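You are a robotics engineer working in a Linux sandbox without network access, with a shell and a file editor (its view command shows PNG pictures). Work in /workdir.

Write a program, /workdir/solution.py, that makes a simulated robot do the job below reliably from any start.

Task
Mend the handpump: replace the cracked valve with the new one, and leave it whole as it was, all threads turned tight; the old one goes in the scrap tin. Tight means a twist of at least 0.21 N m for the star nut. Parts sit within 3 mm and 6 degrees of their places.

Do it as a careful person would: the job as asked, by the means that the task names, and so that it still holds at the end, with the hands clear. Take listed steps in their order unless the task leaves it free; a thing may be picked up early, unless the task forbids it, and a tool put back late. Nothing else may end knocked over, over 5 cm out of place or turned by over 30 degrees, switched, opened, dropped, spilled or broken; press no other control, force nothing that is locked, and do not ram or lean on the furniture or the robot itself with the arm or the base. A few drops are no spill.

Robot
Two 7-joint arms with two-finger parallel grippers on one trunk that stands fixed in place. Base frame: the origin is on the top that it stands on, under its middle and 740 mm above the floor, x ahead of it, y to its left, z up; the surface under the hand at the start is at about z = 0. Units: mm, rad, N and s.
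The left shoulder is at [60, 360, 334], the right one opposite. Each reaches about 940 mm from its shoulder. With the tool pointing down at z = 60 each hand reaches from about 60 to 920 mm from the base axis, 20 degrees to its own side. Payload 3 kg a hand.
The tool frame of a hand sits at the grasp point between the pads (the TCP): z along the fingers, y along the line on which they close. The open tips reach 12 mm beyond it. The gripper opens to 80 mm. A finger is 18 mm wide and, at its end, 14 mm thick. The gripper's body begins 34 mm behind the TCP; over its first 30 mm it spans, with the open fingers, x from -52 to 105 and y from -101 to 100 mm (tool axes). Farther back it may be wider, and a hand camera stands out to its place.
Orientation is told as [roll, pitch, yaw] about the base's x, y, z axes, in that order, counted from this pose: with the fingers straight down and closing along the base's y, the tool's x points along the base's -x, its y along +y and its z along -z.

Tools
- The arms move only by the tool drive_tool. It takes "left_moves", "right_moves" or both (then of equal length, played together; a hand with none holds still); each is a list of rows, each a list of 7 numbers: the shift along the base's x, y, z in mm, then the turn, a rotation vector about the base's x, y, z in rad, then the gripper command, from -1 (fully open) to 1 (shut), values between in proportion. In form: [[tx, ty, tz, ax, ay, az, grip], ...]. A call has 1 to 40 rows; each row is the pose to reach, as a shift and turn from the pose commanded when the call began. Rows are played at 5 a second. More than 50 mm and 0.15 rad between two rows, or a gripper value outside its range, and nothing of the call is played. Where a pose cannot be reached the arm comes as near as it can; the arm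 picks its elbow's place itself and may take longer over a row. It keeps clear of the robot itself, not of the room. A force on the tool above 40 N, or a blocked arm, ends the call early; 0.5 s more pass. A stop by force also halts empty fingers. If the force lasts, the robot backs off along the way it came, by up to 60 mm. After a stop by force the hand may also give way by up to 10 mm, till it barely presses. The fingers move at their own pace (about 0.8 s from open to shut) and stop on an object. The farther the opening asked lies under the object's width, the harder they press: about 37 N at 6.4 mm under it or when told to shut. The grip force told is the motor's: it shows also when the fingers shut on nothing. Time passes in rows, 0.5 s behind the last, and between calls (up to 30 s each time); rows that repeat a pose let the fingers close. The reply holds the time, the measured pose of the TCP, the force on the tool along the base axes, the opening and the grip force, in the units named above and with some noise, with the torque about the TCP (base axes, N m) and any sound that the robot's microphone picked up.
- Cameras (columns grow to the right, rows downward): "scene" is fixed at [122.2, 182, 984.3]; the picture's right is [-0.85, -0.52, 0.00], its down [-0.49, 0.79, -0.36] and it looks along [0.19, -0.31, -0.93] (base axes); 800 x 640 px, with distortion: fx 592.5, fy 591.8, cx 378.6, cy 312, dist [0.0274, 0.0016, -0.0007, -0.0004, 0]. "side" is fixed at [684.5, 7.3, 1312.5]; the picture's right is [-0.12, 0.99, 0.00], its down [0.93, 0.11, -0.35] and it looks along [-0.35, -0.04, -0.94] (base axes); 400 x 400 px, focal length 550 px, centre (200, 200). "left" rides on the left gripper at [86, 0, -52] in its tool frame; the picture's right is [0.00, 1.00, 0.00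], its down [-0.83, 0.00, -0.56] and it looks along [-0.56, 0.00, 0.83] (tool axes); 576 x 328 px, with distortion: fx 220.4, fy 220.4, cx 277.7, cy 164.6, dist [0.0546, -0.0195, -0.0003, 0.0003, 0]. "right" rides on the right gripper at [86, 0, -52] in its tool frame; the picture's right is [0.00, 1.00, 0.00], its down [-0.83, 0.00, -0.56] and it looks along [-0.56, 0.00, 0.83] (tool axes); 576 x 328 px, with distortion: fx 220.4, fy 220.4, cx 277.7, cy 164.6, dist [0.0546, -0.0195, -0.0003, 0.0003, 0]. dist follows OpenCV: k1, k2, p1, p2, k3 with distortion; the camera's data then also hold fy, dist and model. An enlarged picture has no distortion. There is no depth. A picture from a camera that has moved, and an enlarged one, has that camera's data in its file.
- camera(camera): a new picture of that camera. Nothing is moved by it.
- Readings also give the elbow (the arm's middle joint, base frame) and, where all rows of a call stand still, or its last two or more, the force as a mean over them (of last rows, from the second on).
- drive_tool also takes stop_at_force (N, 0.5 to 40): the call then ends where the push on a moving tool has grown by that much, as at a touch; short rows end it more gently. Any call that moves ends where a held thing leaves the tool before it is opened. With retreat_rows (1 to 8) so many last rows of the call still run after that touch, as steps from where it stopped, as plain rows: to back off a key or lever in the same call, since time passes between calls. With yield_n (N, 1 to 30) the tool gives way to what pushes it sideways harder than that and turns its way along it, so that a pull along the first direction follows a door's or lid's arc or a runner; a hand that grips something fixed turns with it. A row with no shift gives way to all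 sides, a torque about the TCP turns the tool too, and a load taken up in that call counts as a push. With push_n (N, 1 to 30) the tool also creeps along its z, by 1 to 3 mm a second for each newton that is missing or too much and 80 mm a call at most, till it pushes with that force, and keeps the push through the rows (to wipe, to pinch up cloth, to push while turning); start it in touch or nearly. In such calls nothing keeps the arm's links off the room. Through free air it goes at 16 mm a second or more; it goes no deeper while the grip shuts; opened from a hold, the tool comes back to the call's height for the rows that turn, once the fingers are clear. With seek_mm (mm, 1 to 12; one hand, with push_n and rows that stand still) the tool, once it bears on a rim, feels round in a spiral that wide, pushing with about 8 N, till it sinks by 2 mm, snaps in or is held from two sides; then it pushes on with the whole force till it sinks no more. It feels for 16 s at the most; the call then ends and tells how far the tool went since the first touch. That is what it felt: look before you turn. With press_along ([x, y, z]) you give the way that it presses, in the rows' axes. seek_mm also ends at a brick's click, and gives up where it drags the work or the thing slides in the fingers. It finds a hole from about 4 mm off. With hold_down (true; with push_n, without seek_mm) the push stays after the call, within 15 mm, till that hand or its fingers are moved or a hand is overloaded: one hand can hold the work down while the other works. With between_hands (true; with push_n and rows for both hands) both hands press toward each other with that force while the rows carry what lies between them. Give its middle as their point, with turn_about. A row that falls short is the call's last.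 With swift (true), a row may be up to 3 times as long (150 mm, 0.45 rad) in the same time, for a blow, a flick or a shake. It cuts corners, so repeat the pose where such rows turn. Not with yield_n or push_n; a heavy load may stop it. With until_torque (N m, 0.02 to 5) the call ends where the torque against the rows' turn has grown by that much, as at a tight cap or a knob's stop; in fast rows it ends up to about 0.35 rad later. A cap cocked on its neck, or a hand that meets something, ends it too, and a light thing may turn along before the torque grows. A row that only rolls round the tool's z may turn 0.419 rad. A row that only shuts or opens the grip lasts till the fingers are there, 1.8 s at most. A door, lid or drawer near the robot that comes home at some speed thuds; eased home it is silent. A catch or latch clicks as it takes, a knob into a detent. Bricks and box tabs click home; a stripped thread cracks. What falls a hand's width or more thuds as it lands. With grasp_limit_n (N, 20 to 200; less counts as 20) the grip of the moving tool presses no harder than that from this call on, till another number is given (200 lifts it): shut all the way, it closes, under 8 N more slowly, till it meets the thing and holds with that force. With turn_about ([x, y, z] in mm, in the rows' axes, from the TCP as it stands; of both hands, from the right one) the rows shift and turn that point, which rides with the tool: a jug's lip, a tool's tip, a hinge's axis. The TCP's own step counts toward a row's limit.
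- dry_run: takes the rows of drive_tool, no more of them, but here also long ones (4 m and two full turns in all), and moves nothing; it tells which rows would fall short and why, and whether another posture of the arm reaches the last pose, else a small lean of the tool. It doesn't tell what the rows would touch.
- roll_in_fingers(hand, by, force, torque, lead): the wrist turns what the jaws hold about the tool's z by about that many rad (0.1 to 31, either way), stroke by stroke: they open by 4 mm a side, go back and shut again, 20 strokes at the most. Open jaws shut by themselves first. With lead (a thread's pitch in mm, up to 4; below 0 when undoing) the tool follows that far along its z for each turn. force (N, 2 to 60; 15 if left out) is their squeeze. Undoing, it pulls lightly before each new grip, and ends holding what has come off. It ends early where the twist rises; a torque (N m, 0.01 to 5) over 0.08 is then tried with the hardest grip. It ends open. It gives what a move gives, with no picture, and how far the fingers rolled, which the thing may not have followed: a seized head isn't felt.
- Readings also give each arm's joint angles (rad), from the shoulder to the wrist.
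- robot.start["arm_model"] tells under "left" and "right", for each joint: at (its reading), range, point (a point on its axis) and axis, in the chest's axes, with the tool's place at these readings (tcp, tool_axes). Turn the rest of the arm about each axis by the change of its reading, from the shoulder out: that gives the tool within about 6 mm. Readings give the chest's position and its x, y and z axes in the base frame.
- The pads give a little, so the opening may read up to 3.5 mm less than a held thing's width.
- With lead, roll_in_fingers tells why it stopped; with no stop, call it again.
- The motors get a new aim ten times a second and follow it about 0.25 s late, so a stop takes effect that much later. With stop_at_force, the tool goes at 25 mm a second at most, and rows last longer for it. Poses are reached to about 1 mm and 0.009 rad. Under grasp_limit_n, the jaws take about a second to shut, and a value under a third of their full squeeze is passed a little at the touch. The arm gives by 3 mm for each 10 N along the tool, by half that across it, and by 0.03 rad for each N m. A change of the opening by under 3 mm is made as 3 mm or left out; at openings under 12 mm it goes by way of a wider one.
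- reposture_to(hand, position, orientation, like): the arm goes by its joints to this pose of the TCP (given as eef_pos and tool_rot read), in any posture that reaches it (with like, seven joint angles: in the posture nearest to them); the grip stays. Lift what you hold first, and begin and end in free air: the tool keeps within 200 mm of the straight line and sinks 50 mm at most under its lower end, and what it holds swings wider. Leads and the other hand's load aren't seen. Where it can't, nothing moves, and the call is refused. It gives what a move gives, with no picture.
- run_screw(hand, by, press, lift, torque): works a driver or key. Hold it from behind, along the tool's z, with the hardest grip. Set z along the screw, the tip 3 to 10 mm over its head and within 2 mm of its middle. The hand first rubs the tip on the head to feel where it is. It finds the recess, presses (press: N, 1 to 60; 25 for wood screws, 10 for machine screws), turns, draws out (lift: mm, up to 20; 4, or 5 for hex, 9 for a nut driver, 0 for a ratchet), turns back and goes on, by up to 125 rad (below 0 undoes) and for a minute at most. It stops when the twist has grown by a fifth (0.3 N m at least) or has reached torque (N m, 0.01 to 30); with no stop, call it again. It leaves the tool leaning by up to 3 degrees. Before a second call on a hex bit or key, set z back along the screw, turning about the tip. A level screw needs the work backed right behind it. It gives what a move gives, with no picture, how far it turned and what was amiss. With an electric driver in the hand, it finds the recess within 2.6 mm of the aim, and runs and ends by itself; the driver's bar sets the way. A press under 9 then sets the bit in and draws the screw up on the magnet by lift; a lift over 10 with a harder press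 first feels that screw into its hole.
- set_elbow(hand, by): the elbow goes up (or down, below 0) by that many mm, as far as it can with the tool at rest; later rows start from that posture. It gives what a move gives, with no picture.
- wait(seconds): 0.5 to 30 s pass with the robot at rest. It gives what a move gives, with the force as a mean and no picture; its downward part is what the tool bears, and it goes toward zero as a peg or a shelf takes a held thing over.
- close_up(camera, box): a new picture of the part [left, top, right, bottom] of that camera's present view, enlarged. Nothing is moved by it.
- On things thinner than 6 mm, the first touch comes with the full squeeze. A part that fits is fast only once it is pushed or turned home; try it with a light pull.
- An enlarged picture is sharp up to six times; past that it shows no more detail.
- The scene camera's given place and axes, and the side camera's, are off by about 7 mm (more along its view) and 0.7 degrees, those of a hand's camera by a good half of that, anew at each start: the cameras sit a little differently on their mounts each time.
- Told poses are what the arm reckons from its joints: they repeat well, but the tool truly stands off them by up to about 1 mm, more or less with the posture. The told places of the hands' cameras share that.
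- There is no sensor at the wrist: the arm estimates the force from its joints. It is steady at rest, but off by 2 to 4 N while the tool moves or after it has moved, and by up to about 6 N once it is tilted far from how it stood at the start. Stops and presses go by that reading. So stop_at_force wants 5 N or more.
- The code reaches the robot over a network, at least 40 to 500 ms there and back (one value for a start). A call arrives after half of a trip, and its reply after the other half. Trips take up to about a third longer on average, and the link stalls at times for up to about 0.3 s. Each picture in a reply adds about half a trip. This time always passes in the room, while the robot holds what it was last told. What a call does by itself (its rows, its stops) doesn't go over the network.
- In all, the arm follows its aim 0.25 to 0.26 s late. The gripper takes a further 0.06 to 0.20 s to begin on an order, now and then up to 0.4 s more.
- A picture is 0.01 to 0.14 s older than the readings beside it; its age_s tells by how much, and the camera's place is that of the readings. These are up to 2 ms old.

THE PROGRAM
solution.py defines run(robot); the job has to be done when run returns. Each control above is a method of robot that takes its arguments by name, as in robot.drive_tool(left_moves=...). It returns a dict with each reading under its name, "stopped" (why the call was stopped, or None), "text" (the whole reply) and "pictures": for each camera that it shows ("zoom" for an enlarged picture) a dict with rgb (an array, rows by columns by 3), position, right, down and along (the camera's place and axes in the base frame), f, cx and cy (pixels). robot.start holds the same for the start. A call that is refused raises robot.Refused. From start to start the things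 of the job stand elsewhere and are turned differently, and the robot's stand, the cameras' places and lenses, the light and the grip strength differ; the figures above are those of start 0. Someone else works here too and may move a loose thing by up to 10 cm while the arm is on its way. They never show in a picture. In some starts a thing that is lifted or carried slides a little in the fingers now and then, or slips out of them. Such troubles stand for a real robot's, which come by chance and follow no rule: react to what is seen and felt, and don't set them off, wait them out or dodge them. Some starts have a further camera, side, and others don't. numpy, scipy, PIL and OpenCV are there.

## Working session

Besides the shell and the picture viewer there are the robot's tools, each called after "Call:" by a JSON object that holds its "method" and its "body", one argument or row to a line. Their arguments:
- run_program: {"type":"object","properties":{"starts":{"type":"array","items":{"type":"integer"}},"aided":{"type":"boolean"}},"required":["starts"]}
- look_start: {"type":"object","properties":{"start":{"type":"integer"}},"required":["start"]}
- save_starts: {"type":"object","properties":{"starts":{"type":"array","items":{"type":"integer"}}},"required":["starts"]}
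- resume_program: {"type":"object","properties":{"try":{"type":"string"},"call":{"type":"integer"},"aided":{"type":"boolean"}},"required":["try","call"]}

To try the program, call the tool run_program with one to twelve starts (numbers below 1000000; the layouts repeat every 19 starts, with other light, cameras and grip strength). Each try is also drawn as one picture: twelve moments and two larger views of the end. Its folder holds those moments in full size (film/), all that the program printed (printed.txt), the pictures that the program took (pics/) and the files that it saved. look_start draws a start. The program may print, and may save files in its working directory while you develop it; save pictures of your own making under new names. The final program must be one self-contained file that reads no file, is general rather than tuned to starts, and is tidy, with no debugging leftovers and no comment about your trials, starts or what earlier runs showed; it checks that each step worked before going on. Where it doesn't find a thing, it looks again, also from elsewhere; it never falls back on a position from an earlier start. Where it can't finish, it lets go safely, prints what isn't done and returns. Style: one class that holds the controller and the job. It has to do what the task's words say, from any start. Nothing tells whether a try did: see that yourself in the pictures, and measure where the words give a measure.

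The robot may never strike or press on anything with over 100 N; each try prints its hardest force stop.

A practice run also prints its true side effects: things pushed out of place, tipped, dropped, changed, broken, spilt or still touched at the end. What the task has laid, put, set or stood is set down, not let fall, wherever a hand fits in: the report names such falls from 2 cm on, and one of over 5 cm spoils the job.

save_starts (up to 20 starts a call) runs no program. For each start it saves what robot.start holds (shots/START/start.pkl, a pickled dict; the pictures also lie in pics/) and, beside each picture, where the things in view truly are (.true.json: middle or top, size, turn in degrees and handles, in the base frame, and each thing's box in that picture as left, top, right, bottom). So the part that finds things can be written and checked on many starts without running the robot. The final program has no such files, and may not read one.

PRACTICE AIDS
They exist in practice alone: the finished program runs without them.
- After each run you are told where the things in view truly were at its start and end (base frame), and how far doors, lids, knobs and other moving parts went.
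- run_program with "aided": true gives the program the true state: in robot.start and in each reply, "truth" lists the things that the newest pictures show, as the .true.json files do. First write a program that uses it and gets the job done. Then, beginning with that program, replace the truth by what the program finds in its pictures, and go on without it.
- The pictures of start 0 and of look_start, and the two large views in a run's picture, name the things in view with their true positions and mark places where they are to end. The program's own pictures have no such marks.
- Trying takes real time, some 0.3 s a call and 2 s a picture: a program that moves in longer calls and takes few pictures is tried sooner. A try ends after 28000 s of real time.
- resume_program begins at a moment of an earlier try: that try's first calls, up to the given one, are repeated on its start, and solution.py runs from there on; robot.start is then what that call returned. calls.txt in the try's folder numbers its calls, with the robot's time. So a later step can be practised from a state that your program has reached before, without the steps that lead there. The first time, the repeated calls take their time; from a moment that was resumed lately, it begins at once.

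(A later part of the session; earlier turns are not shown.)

```bash
cd /workdir && wc -l dev/core.py dev/tail.py && sed -n 1,420p dev/core.py
```

```text
 1266 dev/core.py
  152 dev/tail.py
 1418 total
"""Mends the handpump: nuts and barrel off, valves swapped, barrel and nuts back on.

Each thing is a set of convex solids. The hand cameras find it by its colours and then by its
edges, and the same solids keep the hands clear of it. A thing's place is a 4 x 4 frame with its
origin in the middle of its foot. A hand's pose is [x, y, z, yaw, tilt]: the jaws always close
along a level line, and a positive tilt leans the wrist toward the hand's camera.
"""
import itertools

import cv2
import numpy as np
from scipy.spatial import ConvexHull
from scipy.spatial.transform import Rotation

rad = np.radians
SIDE = {"right": -1, "left": 1}
DOWN = np.diag([-1.0, 1.0, -1.0])
UP = np.array([0.0, 0.0, 1.0, 0.0, 0.0])
PAD = np.array([0.0, 0.0, 5.5])     # the point of the pads that is put on a part's axis
CAMERA = np.array([[0, -0.8269, -0.5624, 86.4], [1, 0, 0, 0], [0, -0.5624, 0.8269, -52], [0, 0, 0, 1]])  # in the tool
FAR = 60.0                          # distances are not measured beyond this
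GREEN, RED, ORANGE, BROWN, GREY = range(1, 6)
LOOKOUTS = (380, 300, 90), (330, 210, 40), (420, 400, 20), (420, 230, 130)
STANDBYS = (440, 500, 60), (480, 460, 30), (500, 400, 45)

STUD_Y = 72.0                       # the pump's measures, in the frame of its base
SEAT_Z, BARREL_Z, NUT_Z = 50.0, 54.0, 64.0
THREAD, PITCH = 7.7, 1.25           # a nut's travel from tight to free, and per turn
TIN_FLOOR = 4.0
NUT_TILT = rad(25)                  # keeps the hand off the barrel
STROKE = rad(45)
STROKES = int(THREAD / PITCH * 2 * np.pi / STROKE)
TIGHT = 0.34                        # N m: the asked 0.21 plus the reading's error


# ---------------------------------------------------------------- geometry

def turn(yaw, tilt=0.0):
    c, s, ct, st = np.cos(yaw), np.sin(yaw), np.cos(tilt), np.sin(tilt)
    return np.array([[c * ct, -s, -c * st], [s * ct, c, -s * st], [st, 0, ct]])


def frame(point, rot=np.eye(3)):
    at = np.eye(4)
    at[:3, :3], at[:3, 3] = rot, point[:3]
    return at


def put(at, points):
    return np.asarray(points, float) @ at[:3, :3].T + at[:3, 3]


def nudge(at, step, pivot):
    """The frame shifted by step[:3] and turned about the pivot by step[3:]."""
    rot = cv2.Rodrigues(np.array(step[3:], float))[0]
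    return frame(pivot + step[:3] + rot @ (at[:3, 3] - pivot), rot @ at[:3, :3])


def wrap(angle):
    return (angle + np.pi) % (2 * np.pi) - np.pi


def heading(at):
    return np.arctan2(at[1, 0], at[0, 0])


def slant(at):
    return np.arccos(np.clip(at[2, 2], -1, 1))


def tool_frame(pose):
    return frame(pose, turn(pose[3], pose[4]) @ DOWN)


def pad_pose(point, yaw, tilt):
    return np.array([*(point - turn(yaw, tilt) @ DOWN @ PAD), yaw, tilt])


def high_pose(hand, ahead, aside, yaw):
    return np.array([ahead, aside * SIDE[hand], 345, -SIDE[hand] * rad(yaw), 0])


def trace(poses, step, swing):
    """Poses along the straight legs between the given ones, without the first."""
    path = []
    for a, b in zip(poses, poses[1:]):
        n = int(max(np.linalg.norm(b[:3] - a[:3]) / step, np.hypot(*(b[3:] - a[3:])) / swing)) + 1
        path += [a + (b - a) * k / n for k in range(1, n + 1)]
    return path


# ---------------------------------------------------------------- shapes

def ring(radius, z, x=0.0, y=0.0, n=24):
    a = np.arange(n) * 2 * np.pi / n
    return np.stack([x + radius * np.cos(a), y + radius * np.sin(a), np.full(n, float(z))], 1)


def hoop(radius, x, z, lean):
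    return ring(radius, 0, n=12) @ turn(0, -rad(lean)).T + [x, 0, z]


def lens(wide, tip, z):
    return np.vstack([ring(wide, z), ring(tip, z, y=STUD_Y), ring(tip, z, y=-STUD_Y)])


def box(low, high):
    return np.array(list(itertools.product(*zip(low, high))), float)


def solid(colour, *points):
    points = np.vstack(points)
    hull = ConvexHull(points)
    return {"colour": colour, "points": points[hull.vertices], "low": points.min(0), "high": points.max(0),
            "planes": np.unique(hull.equations.round(4), axis=0)}


def depth_outside(piece, points):
    return (points @ piece["planes"][:, :3].T + piece["planes"][:, 3]).max(1)


def shape(solids, marks=(), grips=()):
    """marks: closed curves that show as edges; grips: (height on the axis, width)."""
    points = np.vstack([piece["points"] for piece in solids])
    return {"solids": solids, "marks": list(marks), "grips": grips, "points": points,
            "middle": (points.min(0) + points.max(0)) / 2, "size": np.ptp(points, axis=0).max() / 2}


def skin(model, step):
    """Points on the surface, about a step apart."""
    found = []
    for piece in model["solids"]:
        grid = np.array(list(itertools.product(*[np.linspace(a, b, int((b - a) / step) + 2)
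                                                 for a, b in zip(piece["low"], piece["high"])])))
        found += [piece["points"], grid[np.abs(depth_outside(piece, grid) + step / 2) < step / 2 + 0.1]]
    found = np.vstack(found)
    return found[np.unique((found / 5).round(), axis=0, return_index=True)[1]]


def joined(members):
    return shape([solid(p["colour"], p["points"] + shift) for model, shift in members for p in model["solids"]],
                 [mark + shift for model, shift in members for mark in model["marks"]])


def valve(disc, knob):
    return shape([solid(disc, ring(32, 0, n=36), ring(32, 3.2, n=36)),
                  solid(knob, ring(9.9, 3.2), ring(10.5, 19.5), ring(9.7, 21))],
                 [ring(9.7, 21)], [(14.5, 22), (1.6, 64)])


def fingers(gap):
    half = gap / 2
    pad = np.array([[9, half + y, z] for y, z in ((-0.3, -5.6), (9.3, -5.6), (9.3, 9.4), (-0.3, 9.4))])
    tip = box((-9, half - 0.3, -5.6), (9, half + 14.2, 9.4))
    stem = np.vstack([box((-10, half + 7, -7), (10, half + 17, -6.5)), box((-12, half + 8, -45), (12, half + 32, -26))])
    return shape([solid(0, p * [1, s, 1]) for p in (tip, stem) for s in (1, -1)], [pad, pad * [1, -1, 1]])


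NUT = shape([solid(RED, ring(15.4, 3.8), ring(15.4, 14.7), ring(14.6, 16)), solid(RED, ring(8.5, 0), ring(8.5, 4.5))],
            [ring(14.6, 16), ring(4.3, 16), ring(4.3, 0)], [(12, 31)])
BARREL = shape([solid(GREEN, lens(42.8, 16.7, 0), lens(43.4, 17.3, 1.6), lens(43.4, 17.3, 7), lens(42, 16, 10)),
                solid(GREEN, ring(28, 5, n=36), ring(28.3, 135, n=36)),
                solid(GREEN, hoop(10.8, -20, 92, 90), hoop(10.8, -57, 92, 90)),
                solid(GREEN, hoop(10.8, -57, 92, 90), hoop(10.8, -67, 86.7, 45), hoop(10.8, -75.3, 66, 0)),
                solid(GREEN, box((20, -9, 101), (45, 9, 135)))],
               [ring(22.5, 135, n=36), ring(4.2, 10, y=STUD_Y), ring(4.2, 10, y=-STUD_Y)],
               [(106, 57), (122, 57), (38, 57)])
BASE = shape([solid(GREEN, box((-74.5, -58.8, 0), (54.5, 58.8, 6.6))), solid(GREEN, ring(30, 3), ring(30, 42)),
              solid(GREEN, lens(43.2, 17, 40.6), lens(43.2, 17, 49.2)),
              solid(ORANGE, hoop(10.8, 25, 24, 90), hoop(10.8, 74, 24, 90)),
              *[solid(0, ring(4, 49, y=y, n=8), ring(3.5, 77, y=y, n=8)) for y in (STUD_Y, -STUD_Y)]],
             [ring(37.1, 52.6, n=36)])
SHAPES = {
    "left nut": NUT, "right nut": NUT, "barrel": BARREL, "base": BASE,
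    "old valve": valve(BROWN, GREEN), "new valve": valve(ORANGE, ORANGE),
    "pump": joined([(BASE, [0, 0, 0]), (BARREL, [0, 0, BARREL_Z]), *[(NUT, [0, y, NUT_Z]) for y in (STUD_Y, -STUD_Y)]]),
    "tin": shape([solid(0, box(low, high)) for low, high in (
        ((-65, -50, 0), (65, 50, 2)), ((-65, -50, 0), (-62, 50, 30)), ((62, -50, 0), (65, 50, 30)),
        ((-65, -50, 0), (65, -47, 30)), ((-65, 47, 0), (65, 50, 30)))]),
    "leaflet": shape([solid(GREY, box((0, -210, 0), (3, 210, 297)) @ turn(0, -rad(27)).T + [0, 0, 1.4]),
                      solid(0, box((10, -160, 0), (193, 160, 1)), box((105, -160, 200), (110, 160, 201)))]),
    "robot": shape([solid(0, ring(52, 0), ring(52, 1000)), solid(0, box((-65, -30, 80), (85, 30, 135))),
                    *[solid(0, box((-94, y - 95, 0), (132, y + 95, 60))) for y in (-360, 360)],
                    *[solid(0, ring(72, 0, 60, y), ring(72, 420, 60, y)) for y in (-360, 360)]])}
LOOKS = dict(SHAPES, tin=shape([solid(GREY, [[0, 0, 0]], *[ring(8, 30, x, y) for x in (-56.5, 56.5) for y in (-41.5, 41.5)])]))
LOOSE = ("barrel", "old valve", "new valve", "left nut", "right nut")
SKINS = {name: skin(SHAPES[name], 11) for name in LOOSE}
PALM = skin(shape([solid(0, box((-21, -102, -60), (21, 102, -34)), box((-32, -102, -100), (32, 102, -70))),
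                   solid(0, box((-52, -18, -82), (-28, 18, -46))),
                   solid(0, box((72, -14, -86), (92, 14, -51)), box((92, -14, -86), (107, 14, -66))),
                   solid(0, box((-48, -128, -155), (15, -45, -108))),
                   solid(0, ring(46, -106), ring(46, -230))]), 17)
FINGER = np.vstack([box((-9, 0, z), (9, 14, z + 6)) for z in (-6, 6)] + [box((-10, 9, -34), (10, 28, -20)), [[0, 0, 12]]])


def finger_points(gap):
    one = FINGER + [0, gap / 2, 0]
    return np.vstack([one, one * [1, -1, 1]])


def distance(points, things):
    """The least distance from the points to the (shape, frame) pairs."""
    least = FAR
    for model, at in things:
        local = (points - at[:3, 3]) @ at[:3, :3]
        low, high = local.min(0) - least, local.max(0) + least
        for piece in model["solids"]:
            if (piece["low"] < high).all() and (piece["high"] > low).all():
                margin = max(least, 0)
                near = local[((local > piece["low"] - margin) & (local < piece["high"] + margin)).all(1)]
                least = min(least, depth_outside(piece, near).min(initial=FAR))
    return least


def middle(model, at):
    return put(at, model["middle"])


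def lowest(model, at):
    return (model["points"] @ at[2, :3]).min() + at[2, 3]


def holding_pose(model, held, point, yaw, tilt=None):
    """The hand's pose that stands the held part on the point: upright, unless a tilt is given."""
    if tilt is None:
        tilt = np.arctan2(-held[0, 2], -held[2, 2])
    at = tool_frame([0, 0, 0, yaw, tilt]) @ held
    return np.array([*(point - np.array([at[0, 3], at[1, 3], lowest(model, at)])), yaw, tilt])


# ---------------------------------------------------------------- pictures

def read_picture(picture):
    """A picture without its distortion, as Lab colours and as tone (log R/G, log B/G, log G)."""
    f, centre, rgb = picture["f"], np.array([picture["cx"], picture["cy"]]), picture["rgb"]
    if np.any(picture.get("dist", 0)):
        given, plain = (np.array([[f, 0, centre[0]], [0, fy, centre[1]], [0, 0, 1]]) for fy in (picture["fy"], f))
        maps = cv2.initUndistortRectifyMap(given, np.array(picture["dist"], float), None, plain, rgb.shape[1::-1], cv2.CV_32FC1)
        rgb = cv2.remap(rgb, *maps, cv2.INTER_LINEAR, borderMode=cv2.BORDER_REPLICATE)
    rgb = rgb.astype(np.float32)
    red, green, blue = np.log(cv2.GaussianBlur(rgb, (0, 0), 0.8) + 4).transpose(2, 0, 1)
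    return {"told": frame(picture["position"], np.array([picture[axis] for axis in ("right", "down", "along")], float).T),
            "f": f, "centre": centre, "tone": np.dstack([red - green, blue - green, green]),
            "lab": cv2.GaussianBlur(cv2.cvtColor(rgb / 255, cv2.COLOR_RGB2Lab), (0, 0), 0.8)}


def project(view, points):
    seen = (points - view["eye"][:3, 3]) @ view["eye"][:3, :3]
    return seen[..., :2] / np.maximum(seen[..., 2:], 8) * view["f"] + view["centre"]


def scale_at(view, point):
    """Pixels per mm."""
    return view["f"] / max(30, (point - view["eye"][:3, 3]) @ view["eye"][:3, 2])


def sample(image, pixels, outside=0):
    pixels = pixels.astype(np.float32)
    return cv2.remap(image, pixels[..., 0], pixels[..., 1], cv2.INTER_LINEAR, borderValue=(outside,) * 3)


def fill(image, pixels, value):
    cv2.fillConvexPoly(image, cv2.convexHull((pixels * 8).astype(np.int32)), value, shift=3)


def colour_evidence(tone):
    """For each colour from -1 (surely not) to 1; tone is counted from the table's. Black may be the barrel's bore."""
    u, v, light = tone.transpose(2, 0, 1)
    red = (u + 0.6 * v - 0.3) / 0.08
    return np.clip([0 * u, np.maximum((-0.2 - u) / 0.06, np.minimum(0, (-2.2 - light) / 0.3)), red,
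                    np.minimum((u - v - 0.38) / 0.1, -red),
                    np.min([(-0.95 - light) / 0.2, u / 0.05, -red, (v + 0.3) / 0.1], 0),
                    np.minimum((v - u - 0.11) / 0.05, (u + 0.25) / 0.06)], -1, 1)


def cover(view, points, size):
    """The pixels that a convex solid covers, also where it reaches behind the camera."""
    mask, depth = np.zeros(size[::-1], np.uint8), (points - view["eye"][:3, 3]) @ view["eye"][:3, 2] - 8
    front, back = depth > 0, depth <= 0
    if front.any():
        share = depth[front, None] / (depth[front, None] - depth[back])
        cuts = points[front, None] + (points[back] - points[front, None]) * share[..., None]
        fill(mask, project(view, np.vstack([points[front], cuts.reshape(-1, 3)])).clip(-4000, 4000), 1)
    return cv2.dilate(mask, np.ones((3, 3))) > 0


def weigh(view, model, others, shrink, distance=np.inf):
    """A smaller copy of the view with the evidence for a shape that is about so far from the camera.

    Things of the same colour give no evidence for it, and things in front of it little against it.
    """
    size = (round(view["tone"].shape[1] / shrink), round(view["tone"].shape[0] / shrink))
    small = dict(view, f=view["f"] / shrink, centre=(view["centre"] + 0.5) / shrink - 0.5)
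    evidence = colour_evidence(cv2.resize(view["tone"], size, interpolation=cv2.INTER_AREA))
    for other, at in others:
        for piece in other["solids"]:
            mask = cover(small, put(at, piece["points"]), size)
            if depth_outside(piece, put(np.linalg.inv(at), view["eye"][None, :3, 3]))[0] < distance - model["size"] / 2:
                evidence[:, mask] = np.maximum(evidence[:, mask], 0 if other is view["fingers"] else -0.2)
            for colour in [piece["colour"]] if piece["colour"] not in (0, GREY) else range(1, 6):
                evidence[colour][mask] = np.minimum(evidence[colour][mask], 0.15)
    if model is SHAPES["leaflet"]:
        evidence[GREY] = np.maximum(evidence[GREY], evidence[GREEN])
    return dict(small, evidence=evidence)


def overlap(model, at, view):
    """The evidence inside a shape's outline less that just outside it; and how far that inside agrees (-1 to 1)."""
    pieces = [(put(at, piece["points"]), piece["colour"]) for piece in model["solids"] if piece["colour"]]
    pieces.sort(key=lambda p: -np.sum((p[0].mean(0) - view["eye"][:3, 3]) ** 2))
    pixels = [project(view, points) for points, _ in pieces]
    size, every = view["evidence"].shape[:0:-1], np.vstack(pixels)
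    low, high = np.clip(every.min(0) - 5, 0, size).astype(int), np.clip(every.max(0) + 7, 0, size).astype(int)
    if (high <= low).any():
        return 0.0, 0.0
    label = np.zeros((high - low)[::-1], np.uint8)
    for outline, (_, colour) in zip(pixels, pieces):
        fill(label, outline - low, colour)
    window = view["evidence"][:, low[1]:high[1], low[0]:high[0]]
    inside = np.take_along_axis(window, label[None], 0)
    border = (cv2.dilate(label, np.ones((11, 11))) > 0) & (cv2.dilate(label, np.ones((5, 5))) == 0)
    total = float(inside.sum() - 2 * (window[model["solids"][0]["colour"]][border] - 0.15).clip(0).sum())
    return total, total / (np.abs(inside).sum() + 10)


def peaks(model, views, height, count):
    """The places at that height where the views agree best on the shape's colours."""
    grid = np.mgrid[-40:660:5, -560:561:5, height:height + 1].reshape(3, 140, -1).transpose(1, 2, 0)
    colours = list({piece["colour"] for piece in model["solids"]})
    heat = sum(sample(view["evidence"][colours].max(0), project(view, grid)) for view in views)
    blur = model["size"] / 10
    heat = cv2.GaussianBlur(heat, (0, 0), blur) - cv2.GaussianBlur(heat, (0, 0), 2 * blur)
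    top = (heat == cv2.dilate(heat, np.ones((9, 9)))) & (heat > 0.02)
    return list(grid[top][np.argsort(-heat[top])[:count]])


def attitudes(model, point, loose):
    """Frames of a shape with its middle at the point, in all the ways that it may stand or lie."""
    spins = 1 if loose and model is not BARREL else 12
    rots = [turn(a * 2 * np.pi / spins) for a in range(spins)]
    if loose:
        rots += [turn(0, np.pi)] + [turn(rad(a), rad(t)) @ turn(rad(s)) for a in range(0, 360, 30)
                                    for t in (25, 55, 90, 140)[:3 if spins > 1 else 4]
                                    for s in range(0, 360, 60 if spins > 1 else 360)]
    return [frame(point - rot @ model["middle"], rot) for rot in rots]


def grounded(model, at, moves):
    """The frame raised out of the table; or set on it, if the moves keep its height."""
    height = lowest(model, at)
    return frame(at[:3, 3] - [0, 0, min(height, 0) if moves[:, 2].any() else height], at[:3, :3])


def climb(score, at, moves, pivot, tries, rng):
    """A random search with shrinking steps for the frame with the best score."""
    best, at = score(at)
    for size in np.geomspace(1, 0.06, tries):
        step = size * (rng.normal(size=len(moves)) * (rng.random(len(moves)) < 0.55)) @ moves
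        value, trial = score(nudge(at, step, put(at, pivot)))
        if value > best:
            best, at = value, trial
    return best, at


def hidden(points, eye, things):
    covered = np.zeros(len(points), bool)
    for model, at in things:
        local, source = put(np.linalg.inv(at), points), put(np.linalg.inv(at), eye)
        for piece in model["solids"]:
            normals, offsets = piece["planes"][:, :3], piece["planes"][:, 3] + 0.25
            a, b = local @ normals.T + offsets, normals @ source + offsets
            share = a / np.where(a == b, 1e-9, a - b)
            covered |= np.where(a > b, share, 0).max(1).clip(0) < np.where(a <= b, share, 1).min(1).clip(max=1)
    return covered


def edge_points(model, at, view, blockers):
    """Points (in the shape's frame) on its visible outlines and marks, and the normals in the picture."""
    curves = [piece["points"][cv2.convexHull(project(view, put(at, piece["points"])).astype(np.float32),
                                             returnPoints=False).ravel()] for piece in model["solids"]] + model["marks"]
    a, b = np.vstack(curves), np.vstack([np.roll(curve, -1, 0) for curve in curves])
    along = project(view, put(at, b)) - project(view, put(at, a))
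    length = np.linalg.norm(along, axis=1).clip(1e-6, 1500)
    ends = np.cumsum(length)
    spots = np.arange(1, ends[-1], np.clip(ends[-1] / 300, 2, 8))
    k = np.searchsorted(ends, spots)
    points = b[k] + (a[k] - b[k]) * ((ends[k] - spots) / length[k])[:, None]
    normals = along[k, ::-1] * [-1, 1] / np.linalg.norm(along[k], axis=1, keepdims=True).clip(1e-6)
    pixels = project(view, put(at, points))
    keep = ((pixels > 12) & (pixels < np.array(view["lab"].shape[1::-1]) - 12)).all(1)
    keep[keep] = ~hidden(put(at, points[keep]), view["eye"][:3, 3], [(model, at)] + blockers)
    return points[keep], normals[keep]


def nearest_edges(view, pixels, normals, reach):
    """How far along each normal the likeliest edge lies, and how clear it is (0 to 1)."""
    steps = np.arange(-int(reach) - 3, int(reach) + 4.0)
    lines = pixels[:, None] + steps[:, None] * normals[:, None]
    profile = sum(sample(view["lab"], lines + side * normals[:, None, ::-1] * [-1, 1]) for side in (-2, 0, 2)) / 3
    slope = np.linalg.norm((profile[:, 2:] - profile[:, :-2]) * [0.6, 1, 1], axis=2)
    before, here, after, steps = slope[:, :-2], slope[:, 1:-1], slope[:, 2:], steps[2:-2]
    strength = here * (here >= before) * (here >= after)
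    best = np.arange(len(pixels)), (np.sqrt(strength) * np.exp(-0.5 * (steps / reach) ** 2)).argmax(1)
    bend = np.minimum(before[best] - 2 * here[best] + after[best], -1e-6)
    return steps[best[1]] + np.clip(0.5 * (before[best] - after[best]) / bend, -0.5, 0.5), np.clip(strength[best] / 6, 0, 1)


def fit_edges(place, count, reaches):
    """Fits unknowns of unit spread to edges. place(x) lists (shape, frame, view, blockers).

    Returns the unknowns and the share of the outlines that lies on edges in the pictures.
    """
    x, share = np.zeros(count), 0.0
    for reach in reaches:
        found, limits, weights, hits = {}, [], [], []
        for k, (model, at, view, blockers) in enumerate(place(x)):
            points, normals = edge_points(model, at, view, blockers)
            if len(points) >= 8:
                pixels, scale = project(view, put(at, points)), scale_at(view, put(at, points).mean(0))
                error = 0.5 + 0.25 * scale
```

```bash
cd /workdir && sed -n 420,860p dev/core.py
```

```text
                error = 0.5 + 0.25 * scale
                shift, clear = nearest_edges(view, pixels, normals, max(2, reach * scale))
                found[k] = points, normals / error, pixels + normals * shift[:, None]
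                weights.append(clear * min(1, 40 / len(points)))
                limits.append(np.full(len(points), max(1, 0.3 * reach * scale / error)))
                hits.append((np.abs(shift) < 1.6 * error) * np.minimum(1, 1.6 * clear))
        if not found:
            return x, 0.0
        weights, limits, share = np.concatenate(weights), np.concatenate(limits), np.concatenate(hits).mean()

        def misses(unknowns):
            return np.concatenate([((project(view, put(at, found[k][0])) - found[k][2]) * found[k][1]).sum(1)
                                   for k, (_, at, view, _) in enumerate(place(unknowns)) if k in found])
        miss, step = misses(x), np.zeros(count)
        slope = np.stack([(misses(x + 0.01 * unit) - miss) / 0.01 for unit in np.eye(count)], 1)
        for k in range(6):
            weight = weights / (1 + ((miss + slope @ step) / (limits * max(1, 3 - k))) ** 2)
            step = -np.linalg.solve(slope.T @ (slope * weight[:, None]) + np.eye(count), slope.T @ (weight * miss) + x)
        x = x + step
    return x, share


def standing(shift, spin=0.0):
    """Moves of a thing that keeps its height and stays upright."""
    return np.diag([shift, shift, 0, 0, 0, spin])[[0, 1, 5]]


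def tumbling(shift, spin):
    return np.diag([shift] * 3 + [spin] * 3)


# ---------------------------------------------------------------- the controller and the job

class Mender:
    def __init__(self, robot):
        self.robot, self.now = robot, robot.start
        self.rng = np.random.default_rng(0)
        self.where = {"robot": np.eye(4)}               # the frames of the things that stand
        self.load = {}                                  # hand: (name, frame in the tool, width)
        self.mount = {hand: CAMERA for hand in SIDE}    # how each camera truly sits in its tool
        self.shift = {hand: np.zeros(3) for hand in SIDE}   # makes both arms agree on the pump's place
        self.bias = {hand: np.zeros(3) for hand in SIDE}    # makes a tool's readings agree with its camera's
        self.table_tone, self.overview = {}, []
        self.threaded = {hand + " nut" for hand in SIDE}
        self.refusals = {}
        self.pose = {hand: np.zeros(5) for hand in SIDE}
        self.aim, self.opening = {}, {hand: self.gap(hand) for hand in SIDE}
        for hand in SIDE:
            self.take_reading(hand)

    # ------------------------------------------------------------ moving

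    def gap(self, hand):
        return self.now[hand + "_finger_gap"]

    def tool(self, hand):
        return frame(self.now[hand + "_eef_pos"] + self.bias[hand] + self.shift[hand],
                     Rotation.from_euler("xyz", self.now[hand + "_tool_rot"]).as_matrix() @ DOWN)

    def take_reading(self, hand, at=None):
        """Counts further moves from the measured pose."""
        at, yaw = self.tool(hand) if at is None else at, self.pose[hand][3]
        yaw += wrap(np.arctan2(-at[0, 1], at[1, 1]) - yaw)
        self.aim[hand], self.pose[hand] = at, np.array([*at[:3, 3], yaw, np.arctan2(-at[2, 0], -at[2, 2])])

    def rows(self, hand, steps):
        aim = self.aim[hand]
        return [[*map(float, pose[:3] - aim[:3, 3]),
                 *map(float, Rotation.from_matrix(tool_frame(pose)[:3, :3] @ aim[:3, :3].T).as_rotvec()),
                 float(np.clip(1 - gap / 40, -1, 1))] for pose, gap in steps]

    def play(self, hand, steps, **options):
        """Plays (pose, opening) steps; False if they were stopped. Raises if the load is lost."""
        while steps:
            count = 1
            while count < min(40, len(steps)) and abs(steps[count][0][3] - self.pose[hand][3]) < 2.6:
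                count += 1
            self.now = self.robot.drive_tool(**{hand + "_moves": self.rows(hand, steps[:count])}, **options)
            (pose, self.opening[hand]), steps = steps[count - 1], steps[count:]
            self.aim[hand], self.pose[hand] = tool_frame(pose), pose.copy()
            stopped = self.now["stopped"]
            if stopped:
                self.take_reading(hand)
            if hand in self.load and (self.gap(hand) < self.load[hand][2] - 8 or "left the tool" in (stopped or "")):
                raise RuntimeError("the %s has left the fingers" % self.load.pop(hand)[0])
            if stopped:
                return False
        return True

    def move(self, hand, *poses, gap=None, step=40.0, rest=0, **options):
        path = trace([self.pose[hand], *poses], step, 0.135) + [poses[-1]] * rest
        return self.play(hand, [(pose, self.opening[hand] if gap is None else gap) for pose in path], **options)

    def grip(self, hand, gap):
        self.play(hand, [(self.pose[hand], gap)] * 2)
        return self.gap(hand)

    def touch_down(self, hand, pose):
        """Lowers the load until it bears; returns how far above the pose that is."""
        if self.move(hand, pose + 5 * UP, step=4, stop_at_force=12):
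            self.move(hand, pose - 12 * UP, step=1.3, stop_at_force=8)
        self.take_reading(hand)
        return self.pose[hand][2] - pose[2]

    # ------------------------------------------------------------ planning

    def things(self, *skip):
        return [(SHAPES[name], at) for name, at in self.where.items() if name not in skip]

    def room(self, poses, points, things=None):
        """The least distance of points that ride with the tool from the things and the table."""
        points = np.vstack([put(tool_frame(pose), points) for pose in poses])
        return min(points[:, 2].min(), distance(points, self.things() if things is None else things))

    def strain(self, hand, pose):
        """How awkward a pose is for the arm; infinite where it is out of the question."""
        back = turn(pose[3], pose[4])[:, 2]
        reach = pose[:3] + 207 * back - [60, 360 * SIDE[hand], 334]
        span = np.linalg.norm(reach)
        twist = abs(pose[3] - np.arctan2(reach[1], reach[0]) + SIDE[hand] * np.pi / 4)
        if not 225 < span < 800 or twist > 2.5:
            return np.inf
        inward = -back[:2] @ reach[:2] / np.linalg.norm(reach[:2])
        return (max(0, 410 - span) / 30 + max(0, span - 600) / 100 + 2 * max(0, twist - 1.3) + 0.2 * twist
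                + 2 * abs(pose[4]) + 8 * max(0, inward - 0.15))

    def crowding(self, pose, gap, name, itself=()):
        """How tightly the hand sits among the things round a part, at a pose and above; infinite if it touches."""
        poses, things = [pose + rise * UP for rise in (0, 20, 40)], self.things(name)
        room = self.room(poses, PALM, things)
        if min(room, self.room(poses, PALM, itself)) < 4 or self.room(poses, finger_points(gap), things + list(itself)) < 1.5:
            return np.inf
        return max(0, 25 - room) / 5

    def dry_run(self, hand, poses):
        steps = [(pose, self.opening[hand]) for pose in trace([self.pose[hand], *poses], 400, 1.5)]
        return self.robot.dry_run(**{hand + "_moves": self.rows(hand, steps)})["text"]

    def route(self, hand, goal, then=()):
        """Corners of a clear way to the goal, from where the arm can go on to the further poses."""
        start, points = self.pose[hand], [PALM, finger_points(self.gap(hand))]
        if hand in self.load:
            points.append(put(self.load[hand][1], SKINS[self.load[hand][0]]))
        points = np.vstack(points)
        ends = min(self.room([start], points), self.room([goal], points)) - 1.5
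        top, ways, refusals = max(start[2], goal[2]), [[goal]], 0
        for z in [top] + [z for z in (90, 130, 180, 240, 300, 360) if z > top + 20]:
            a, b = start + UP * (z - start[2]), goal + UP * (z - goal[2])
            ways += [[a, b, goal]] + [[a, np.array([x, *via[1:]]), b, goal] for x in (270, 360) for via in ((a + b) / 2, b, a)]
        for need in sorted({min(ends, 20), min(ends, 6)}, reverse=True):
            for way in list(ways):
                path = trace([start, *way], 20, 0.15)
                if all(self.room(path[k:k + 3], points) >= need for k in range(0, len(path), 3)):
                    verdict = self.dry_run(hand, way + list(then))
                    if "every row is in reach" in verdict:
                        return way
                    ways, refusals = [other for other in ways if other is not way], refusals + 1
                    if refusals >= 5 or "no clear posture" in verdict:
                        return None
        return None

    def travel(self, hand, goal, way=None):
        way = way or self.route(hand, goal)
        if way is None:
            raise RuntimeError("the %s hand has no clear way" % hand)
        if not self.move(hand, *way, step=25 if hand in self.load else 40):
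            raise RuntimeError("the %s hand was stopped on its way" % hand)
        if np.linalg.norm(self.tool(hand)[:3, 3] - goal[:3]) > 1.5:
            self.take_reading(hand)
            self.move(hand, goal, step=15)
            if np.linalg.norm(self.tool(hand)[:3, 3] - goal[:3]) > 5:
                self.take_reading(hand)
                raise RuntimeError("the %s hand fell short" % hand)

    def go(self, hand, goal):
        """Travels to the goal if there is a way to it."""
        if np.abs((self.pose[hand] - goal) * [1, 1, 1, 100, 100]).max() < 3:
            return True
        way = self.route(hand, goal)
        if way:
            self.travel(hand, goal, way)
        return bool(way)

    def stand_by(self, hand):
        return any(self.go(hand, high_pose(hand, *post)) for post in STANDBYS)

    def make_way_for(self, hand):
        self.stand_by("left" if hand == "right" else "right")

    # ------------------------------------------------------------ seeing

    def view(self, hand, point=None, radius=0.0):
        """A picture of a hand's camera: whole, or enlarged about a point (None if that is out of view)."""
        if point is None:
            view = read_picture(self.robot.camera(camera=hand)["pictures"][hand])
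        else:
            whole = dict(next(view for view in self.overview if view["hand"] == hand), eye=self.tool(hand) @ self.mount[hand])
            pixel, size = project(whole, point), np.array(whole["lab"].shape[1::-1])
            if (pixel < 0).any() or (pixel > size).any():
                return None
            half = np.clip(radius * scale_at(whole, point), 28, size[1] / 2 - 4) * size / size[1]
            pixel = np.clip(pixel, half, size - half)
            part = [int(k) for k in (*(pixel - half), *(pixel + half))]
            view = read_picture(self.robot.close_up(camera=hand, box=part)["pictures"]["zoom"])
        tool = frame(self.shift[hand]) @ view["told"] @ np.linalg.inv(CAMERA)
        self.bias[hand] += tool[:3, 3] - self.tool(hand)[:3, 3]
        self.take_reading(hand, tool)
        table = self.table_tone.setdefault(hand, np.median(view["tone"][15:150, 200:380].reshape(-1, 3), axis=0))
        return dict(view, hand=hand, tool=tool, eye=tool @ self.mount[hand], tone=view["tone"] - table,
                    fingers=fingers(self.gap(hand)), load=self.load.get(hand))

    def blockers(self, name, view):
        """The (shape, frame) pairs that may hide a thing in a view; the fingers come last."""
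        load = [(SHAPES[load[0]], view["tool"] @ load[1]) for load in [view["load"]] if load and load[0] != name]
        return self.things(name) + load + [(view["fingers"], view["tool"])]

    def close_views(self, hand, name, at):
        view = self.view(hand, middle(SHAPES[name], at), SHAPES[name]["size"] * 1.15 + 14)
        return [view] if view else []

    def calibrate(self, hand, views, pump=None):
        """Finds how a camera sits on its hand, from the pads and from the pump; returns the pump's frame."""
        spread, moves = np.array([3, 3, 7, 0.005, 0.005, 0.005]), np.diag([4, 4, 1, 0, 0, 0.03])[[0, 1, 2, 5]]

        def unpack(x, error):
            return CAMERA @ nudge(error, x[:6] * spread, np.zeros(3)), pump is not None and nudge(pump, x[6:] @ moves, pump[:3, 3])

        def place(x, error):
            mount, at = unpack(x, error)
            items = []
            for view in views:
                view, grip = dict(view, eye=view["tool"] @ mount), view["fingers"]
                items.append((dict(grip, solids=grip["solids"][:2]), view["tool"], view, []))
                if pump is not None:
                    items.append((SHAPES["pump"], at, view, [(grip, view["tool"])] + self.things("base", "robot", *LOOSE)))
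            return items
        starts = [np.linalg.inv(CAMERA) @ self.mount[hand]]
        if pump is None:
            starts = [frame(guess) for guess in itertools.product((-3, 3), (-5, 0, 5), (-12, -6, 0, 6, 12))]
        fits = [(fit_edges(lambda x: place(x, error), 10, (5, 4, 3, 2, 1.5, 1, 1)), error) for error in starts]
        (x, share), error = max(fits, key=lambda fit: fit[0][1])
        if share < 0.35:
            raise RuntimeError("the %s camera's pictures do not fit the pads and the pump" % hand)
        self.mount[hand], at = unpack(x, error)
        for view in views:
            view["eye"] = view["tool"] @ self.mount[hand]
        return at

    def match(self, name, views, seeds, moves, keep=1, tries=120, pivot=None, settle=False):
        """The best few frames of a thing by colour: (evidence, share of the outline that agrees, frame)."""
        model, point = LOOKS[name], middle(SHAPES[name], seeds[0])
        views = [weigh(view, model, self.blockers(name, view), max(1, scale_at(view, point) * model["size"] / 36),
                       np.linalg.norm(point - view["eye"][:3, 3])) for view in views]
        areas = [(scale_at(view, point) * model["size"]) ** 2 for view in views]

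        def score(at):
            at = grounded(model, at, moves) if settle else at
            value = sum(overlap(model, at, view)[0] / area for view, area in zip(views, areas))
            return value - (self.misfit(name, at) / 15 if settle and name in LOOSE else 0), at
        pivot = model["middle"] if pivot is None else pivot
        ranked = sorted(map(score, seeds), key=lambda pair: -pair[0])
        ranked = [climb(score, at, moves, pivot, tries // 3, self.rng) for _, at in ranked[:4 * keep]]
        ranked = [climb(score, at, moves / 2, pivot, tries, self.rng) for _, at in sorted(ranked, key=lambda pair: -pair[0])[:keep]]
        return sorted([(value, max(overlap(model, at, view)[1] for view in views), at)
                       for value, at in ranked], key=lambda item: -item[0])

    def misfit(self, name, at):
        """How far a part that stood so would float in the air or lie within other things."""
        apart = distance(put(at, SKINS[name][::2]), self.things(name))
        return max(0, -apart - 2, min(apart - 3, lowest(SHAPES[name], at) - 1))

    def refine(self, name, views, at, moves, pivot=None):
        """The frame of a thing by its edges, and the share of them that the pictures bear out."""
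        model = LOOKS[name]
        pivot, views = put(at, model["middle"] if pivot is None else pivot), [(view, self.blockers(name, view)) for view in views]
        x, share = fit_edges(lambda x: [(model, nudge(at, x @ moves, pivot), *view) for view in views], len(moves), (3, 2, 1.5, 1, 1))
        return nudge(at, x @ moves, pivot), share

    def levelled(self, name, at):
        """The frame stood quite upright, and on the table, where it is so within the pictures' error."""
        model = SHAPES[name]
        if slant(at) * model["size"] < 2.5:
            at = frame(middle(model, at) - turn(heading(at)) @ model["middle"], turn(heading(at)))
            at[2, 3] *= at[2, 3] > 2.5
        return at

    def confirm(self, name, views):
        """Looks for a thing close to its known place and notes where it is; False if it is not there."""
        at, size = self.where[name], SHAPES[name]["size"]
        if not views:
            return False
        on_table = slant(at) < 1e-3 and at[2, 3] == 0
        spin = 2 / size * (name in ("barrel", "tin"))
        _, agree, matched = self.match(name, views, [at], standing(4, spin) if on_table else tumbling(1.5, 1 / size))[0]
        moves = standing(3, spin) if on_table else tumbling(2, 1.5 / size)
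        at, share = max((self.refine(name, views, start, moves) for start in (at, matched)), key=lambda fit: fit[1])
        if agree < 0.2 and name != "tin" or share < 0.4:
            return False
        self.where[name] = self.levelled(name, at)
        return True

    def rough_places(self, name, views):
        """The frames in which whole pictures may show a thing, the likeliest first."""
        model, loose = LOOKS[name], name in LOOSE
        moves = tumbling(model["size"] / 5, 0.25) if loose else standing(model["size"] / 4, 0.2)
        if name == "leaflet":
            groups = [[frame([x, y, 0], turn(yaw)) for x in range(300, 650, 50) for y in range(-400, 401, 50)] for yaw in (-0.5, 0, 0.5)]
        else:
            weighed = [weigh(view, model, self.blockers(name, view), 1) for view in views]
            groups = [attitudes(model, point, loose) for rise in (0, 50)[:1 + loose]
                      for point in peaks(model, weighed, int(model["middle"][2]) + rise, 4)]
        found = [self.match(name, views, seeds, moves, keep=3 if name in ("pump", "barrel") else 1, settle=True)[0] for seeds in groups]
        return [at for _, agree, at in sorted(found, key=lambda item: -item[0]) if agree > 0.2]

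    def exact_place(self, name, views, rough):
        """The frame of a thing from enlarged pictures, and the share of its edges that they bear out."""
        model, size = SHAPES[name], SHAPES[name]["size"]
        if name not in LOOSE:
            return self.refine(name, views, self.match(name, views, [rough], standing(5, 0.06))[0][2], standing(4, 0.05))
        seeds = attitudes(model, middle(model, rough), True)
        found = self.match(name, views, [rough] + seeds, tumbling(size / 7, 0.2), keep=4, tries=240, settle=True)
        flat = [at for at in seeds if abs(at[2, 2]) > 0.99]
        for group in ([at for at in flat if at[2, 2] > 0], [at for at in flat if at[2, 2] < 0]):
            found += self.match(name, views, group, np.diag([1, 1, 1, 0, 0, 1.5 / size]) * size / 7, settle=True)
        fits = [(*self.refine(name, views, at, tumbling(3, 2 / size)), value) for value, _, at in found]
        best = max(value for *_, value in fits)
        at, share, _ = max(fits, key=lambda fit: fit[1] + fit[2] / max(best, 1e-6) + 0.04 * (slant(fit[0]) < 0.1))
        return self.levelled(name, at), share

    def lookouts(self):
        """Gives the hands' pictures from where they are, then moves the free ones from one high pose to the next."""
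        yield [self.view(hand) for hand in SIDE]
        for post in LOOKOUTS:
            hands = [hand for hand in SIDE if hand not in self.load
                     and np.abs(self.pose[hand] - high_pose(hand, *post)).max() > 3 and self.go(hand, high_pose(hand, *post))]
            if hands:
                yield [self.view(hand) for hand in hands]

    def find(self, *names):
        """Looks for things all over the table, from further places till each is well seen."""
        wanted, whole, close = list(names), [], {name: [] for name in names}
        for views in self.lookouts():
            whole += views
            wanted = [name for name in wanted if not any(self.inspect(name, rough, [view["hand"] for view in views], close[name])
                                                         for rough in self.rough_places(name, whole)[:2])]
            if not wanted:
                return
        raise RuntimeError("the %s cannot be found" % " and the ".join(wanted))

    def inspect(self, name, rough, hands, close):
        """Adds enlarged pictures of a rough place to the close ones; notes the thing if they bear it out."""
        at = rough
        if name != "leaflet":
            close += [view for hand in hands for view in self.close_views(hand, name, rough)]
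            clear = [view for view in close if self.shows(view, name, rough)]
            if not clear:
                return False
            at, share = self.exact_place(name, clear, rough)
            if share < 0.35 or len(clear) < 2 and (slant(at) > 0 or at[2, 3] > 0):
                return False
        self.where[name] = at
        return True

    def shows(self, view, name, at):
        """Whether a good part of a thing is within the view and not behind others."""
        points = put(at, SHAPES[name]["points"][::3])
        pixels = project(view, points)
        inside = ((pixels > 0) & (pixels < view["lab"].shape[1::-1])).all(1)
        return np.mean(inside & ~hidden(points, view["eye"][:3, 3], self.blockers(name, view))) > 0.4

    def survey(self):
        """Raises the hands, learns how their cameras sit, and finds the things of the job."""
        for hand in SIDE:
            self.move(hand, self.pose[hand] + UP * max(0, 345 - self.pose[hand][2]), gap=80)
            self.travel(hand, high_pose(hand, *LOOKOUTS[0]))
        self.overview = [self.view(hand) for hand in SIDE]
        for view in self.overview:
            self.calibrate(view["hand"], [view])
        self.find("pump", "leaflet")
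        self.note_pump(self.where.pop("pump"))
        self.find("tin", "new valve")

    def note_pump(self, at):
        self.where["base"] = at
        for name in ("barrel", *self.threaded):
            self.where[name] = self.home(name)

    def home(self, name):
        """A part's place in the whole pump."""
        if name.endswith("nut"):
            return self.where["base"] @ frame([0, STUD_Y * SIDE[name.split()[0]], NUT_Z])
        return self.where["base"] @ frame([0, 0, BARREL_Z if name == "barrel" else SEAT_Z])

    def check_load(self, hand, swung=0.0):
        """Measures how the held part sits in the fingers, where it may have slid or swung."""
        name, held, width = self.load[hand]
        views = self.close_views(hand, name, tool_frame(self.pose[hand]) @ held) or [self.view(hand)]
        tool, (ahead, across, up), none = views[0]["tool"], turn(self.pose[hand][3]).T, np.zeros(3)
        at, pivot, fits = tool @ held, put(np.linalg.inv(held), PAD), []
        shifts = np.array([[*3 * up, *none], [*0.6 * ahead, *none], [*0.5 * across, *none]])
        turns = np.array([[*none, *0.06 * across], [*none, *0.04 * at[:3, 2] * (name == "barrel")], [*none, *0.01 * ahead]])
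        for doubt, moves, angles in ((0, shifts, [0]), (0.05, np.vstack([shifts, turns]), np.linspace(0, swung, 1 + int(abs(swung) / 0.15)))):
            seeds = [nudge(at, np.array([*-slide * up, *angle * across]), put(tool, PAD)) for slide in (0, 5, 10) for angle in angles]
            for start in (at, self.match(name, views, seeds, moves, pivot=pivot)[0][2]):
                found, share = self.refine(name, views, start, moves, pivot)
                fits.append((share - doubt, found))
        share, at = max(fits, key=lambda fit: fit[0])
        if share > 0.3:
            self.load[hand] = name, np.linalg.inv(tool) @ at, width

    # ------------------------------------------------------------ picking and placing

    def is_bare(self, points):
        """Whether the first pictures show nothing but table at the points."""
        tones = [sample(view["tone"], project(view, points[None]), 9)[0] for view in self.overview]
        return np.any([(np.abs(tone) < [0.1, 0.12, 0.9]).all(1) for tone in tones], axis=0).mean() > 0.95

    def elbow_room(self, name, at):
        """How far a part that stands there is from the other things, less what it needs."""
        points = put(at, SKINS[name][::3])
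        least = distance(points, self.things(name)) - 40
        need = 185 if name == "barrel" else 115
        for other in ("base", "tin", "new valve", "old valve", "barrel"):
            if other != name and other in self.where:
                least = min(least, np.linalg.norm(at[:2, 3] - self.where[other][:2, 3]) - max(need, 150 * (other == "barrel")))
        return least

    def spots(self, name, start):
        """Free places on the table for a part, the best first: near, in the open, and with nothing on the way."""
        found, model, base = [], SHAPES[name], self.where["base"]
        low, foot = self.things(name, "base", "barrel", "robot"), model["solids"][0]["points"][::4] * [1, 1, 0] @ base[:3, :3].T
        for x, y in itertools.product(range(150, 511, 20), range(-440, 441, 20)):
            at = frame([x, y, 0], base[:3, :3])
            if self.elbow_room(name, at) > 0 and self.is_bare(np.vstack([
                    ring(share * (model["size"] + 25), 0, x, y, 12) for share in (0.3, 0.65, 1)])):
                line = np.linspace([*start[:2], 12], [x, y, 12], 10)
                apart = np.linalg.norm(line[:, :2] - base[:2, 3], axis=1)
                crossing = 2.5 * (distance((line[2:, None] + foot).reshape(-1, 3), low) < 12) + 6 * (apart.min() < min(apart[0] - 8, 130))
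                found.append((np.hypot(x - start[0], y - start[1]) / 100 + max(0, 300 - x) / 60 + crossing, at))
        return sorted(found, key=lambda item: item[0])
```

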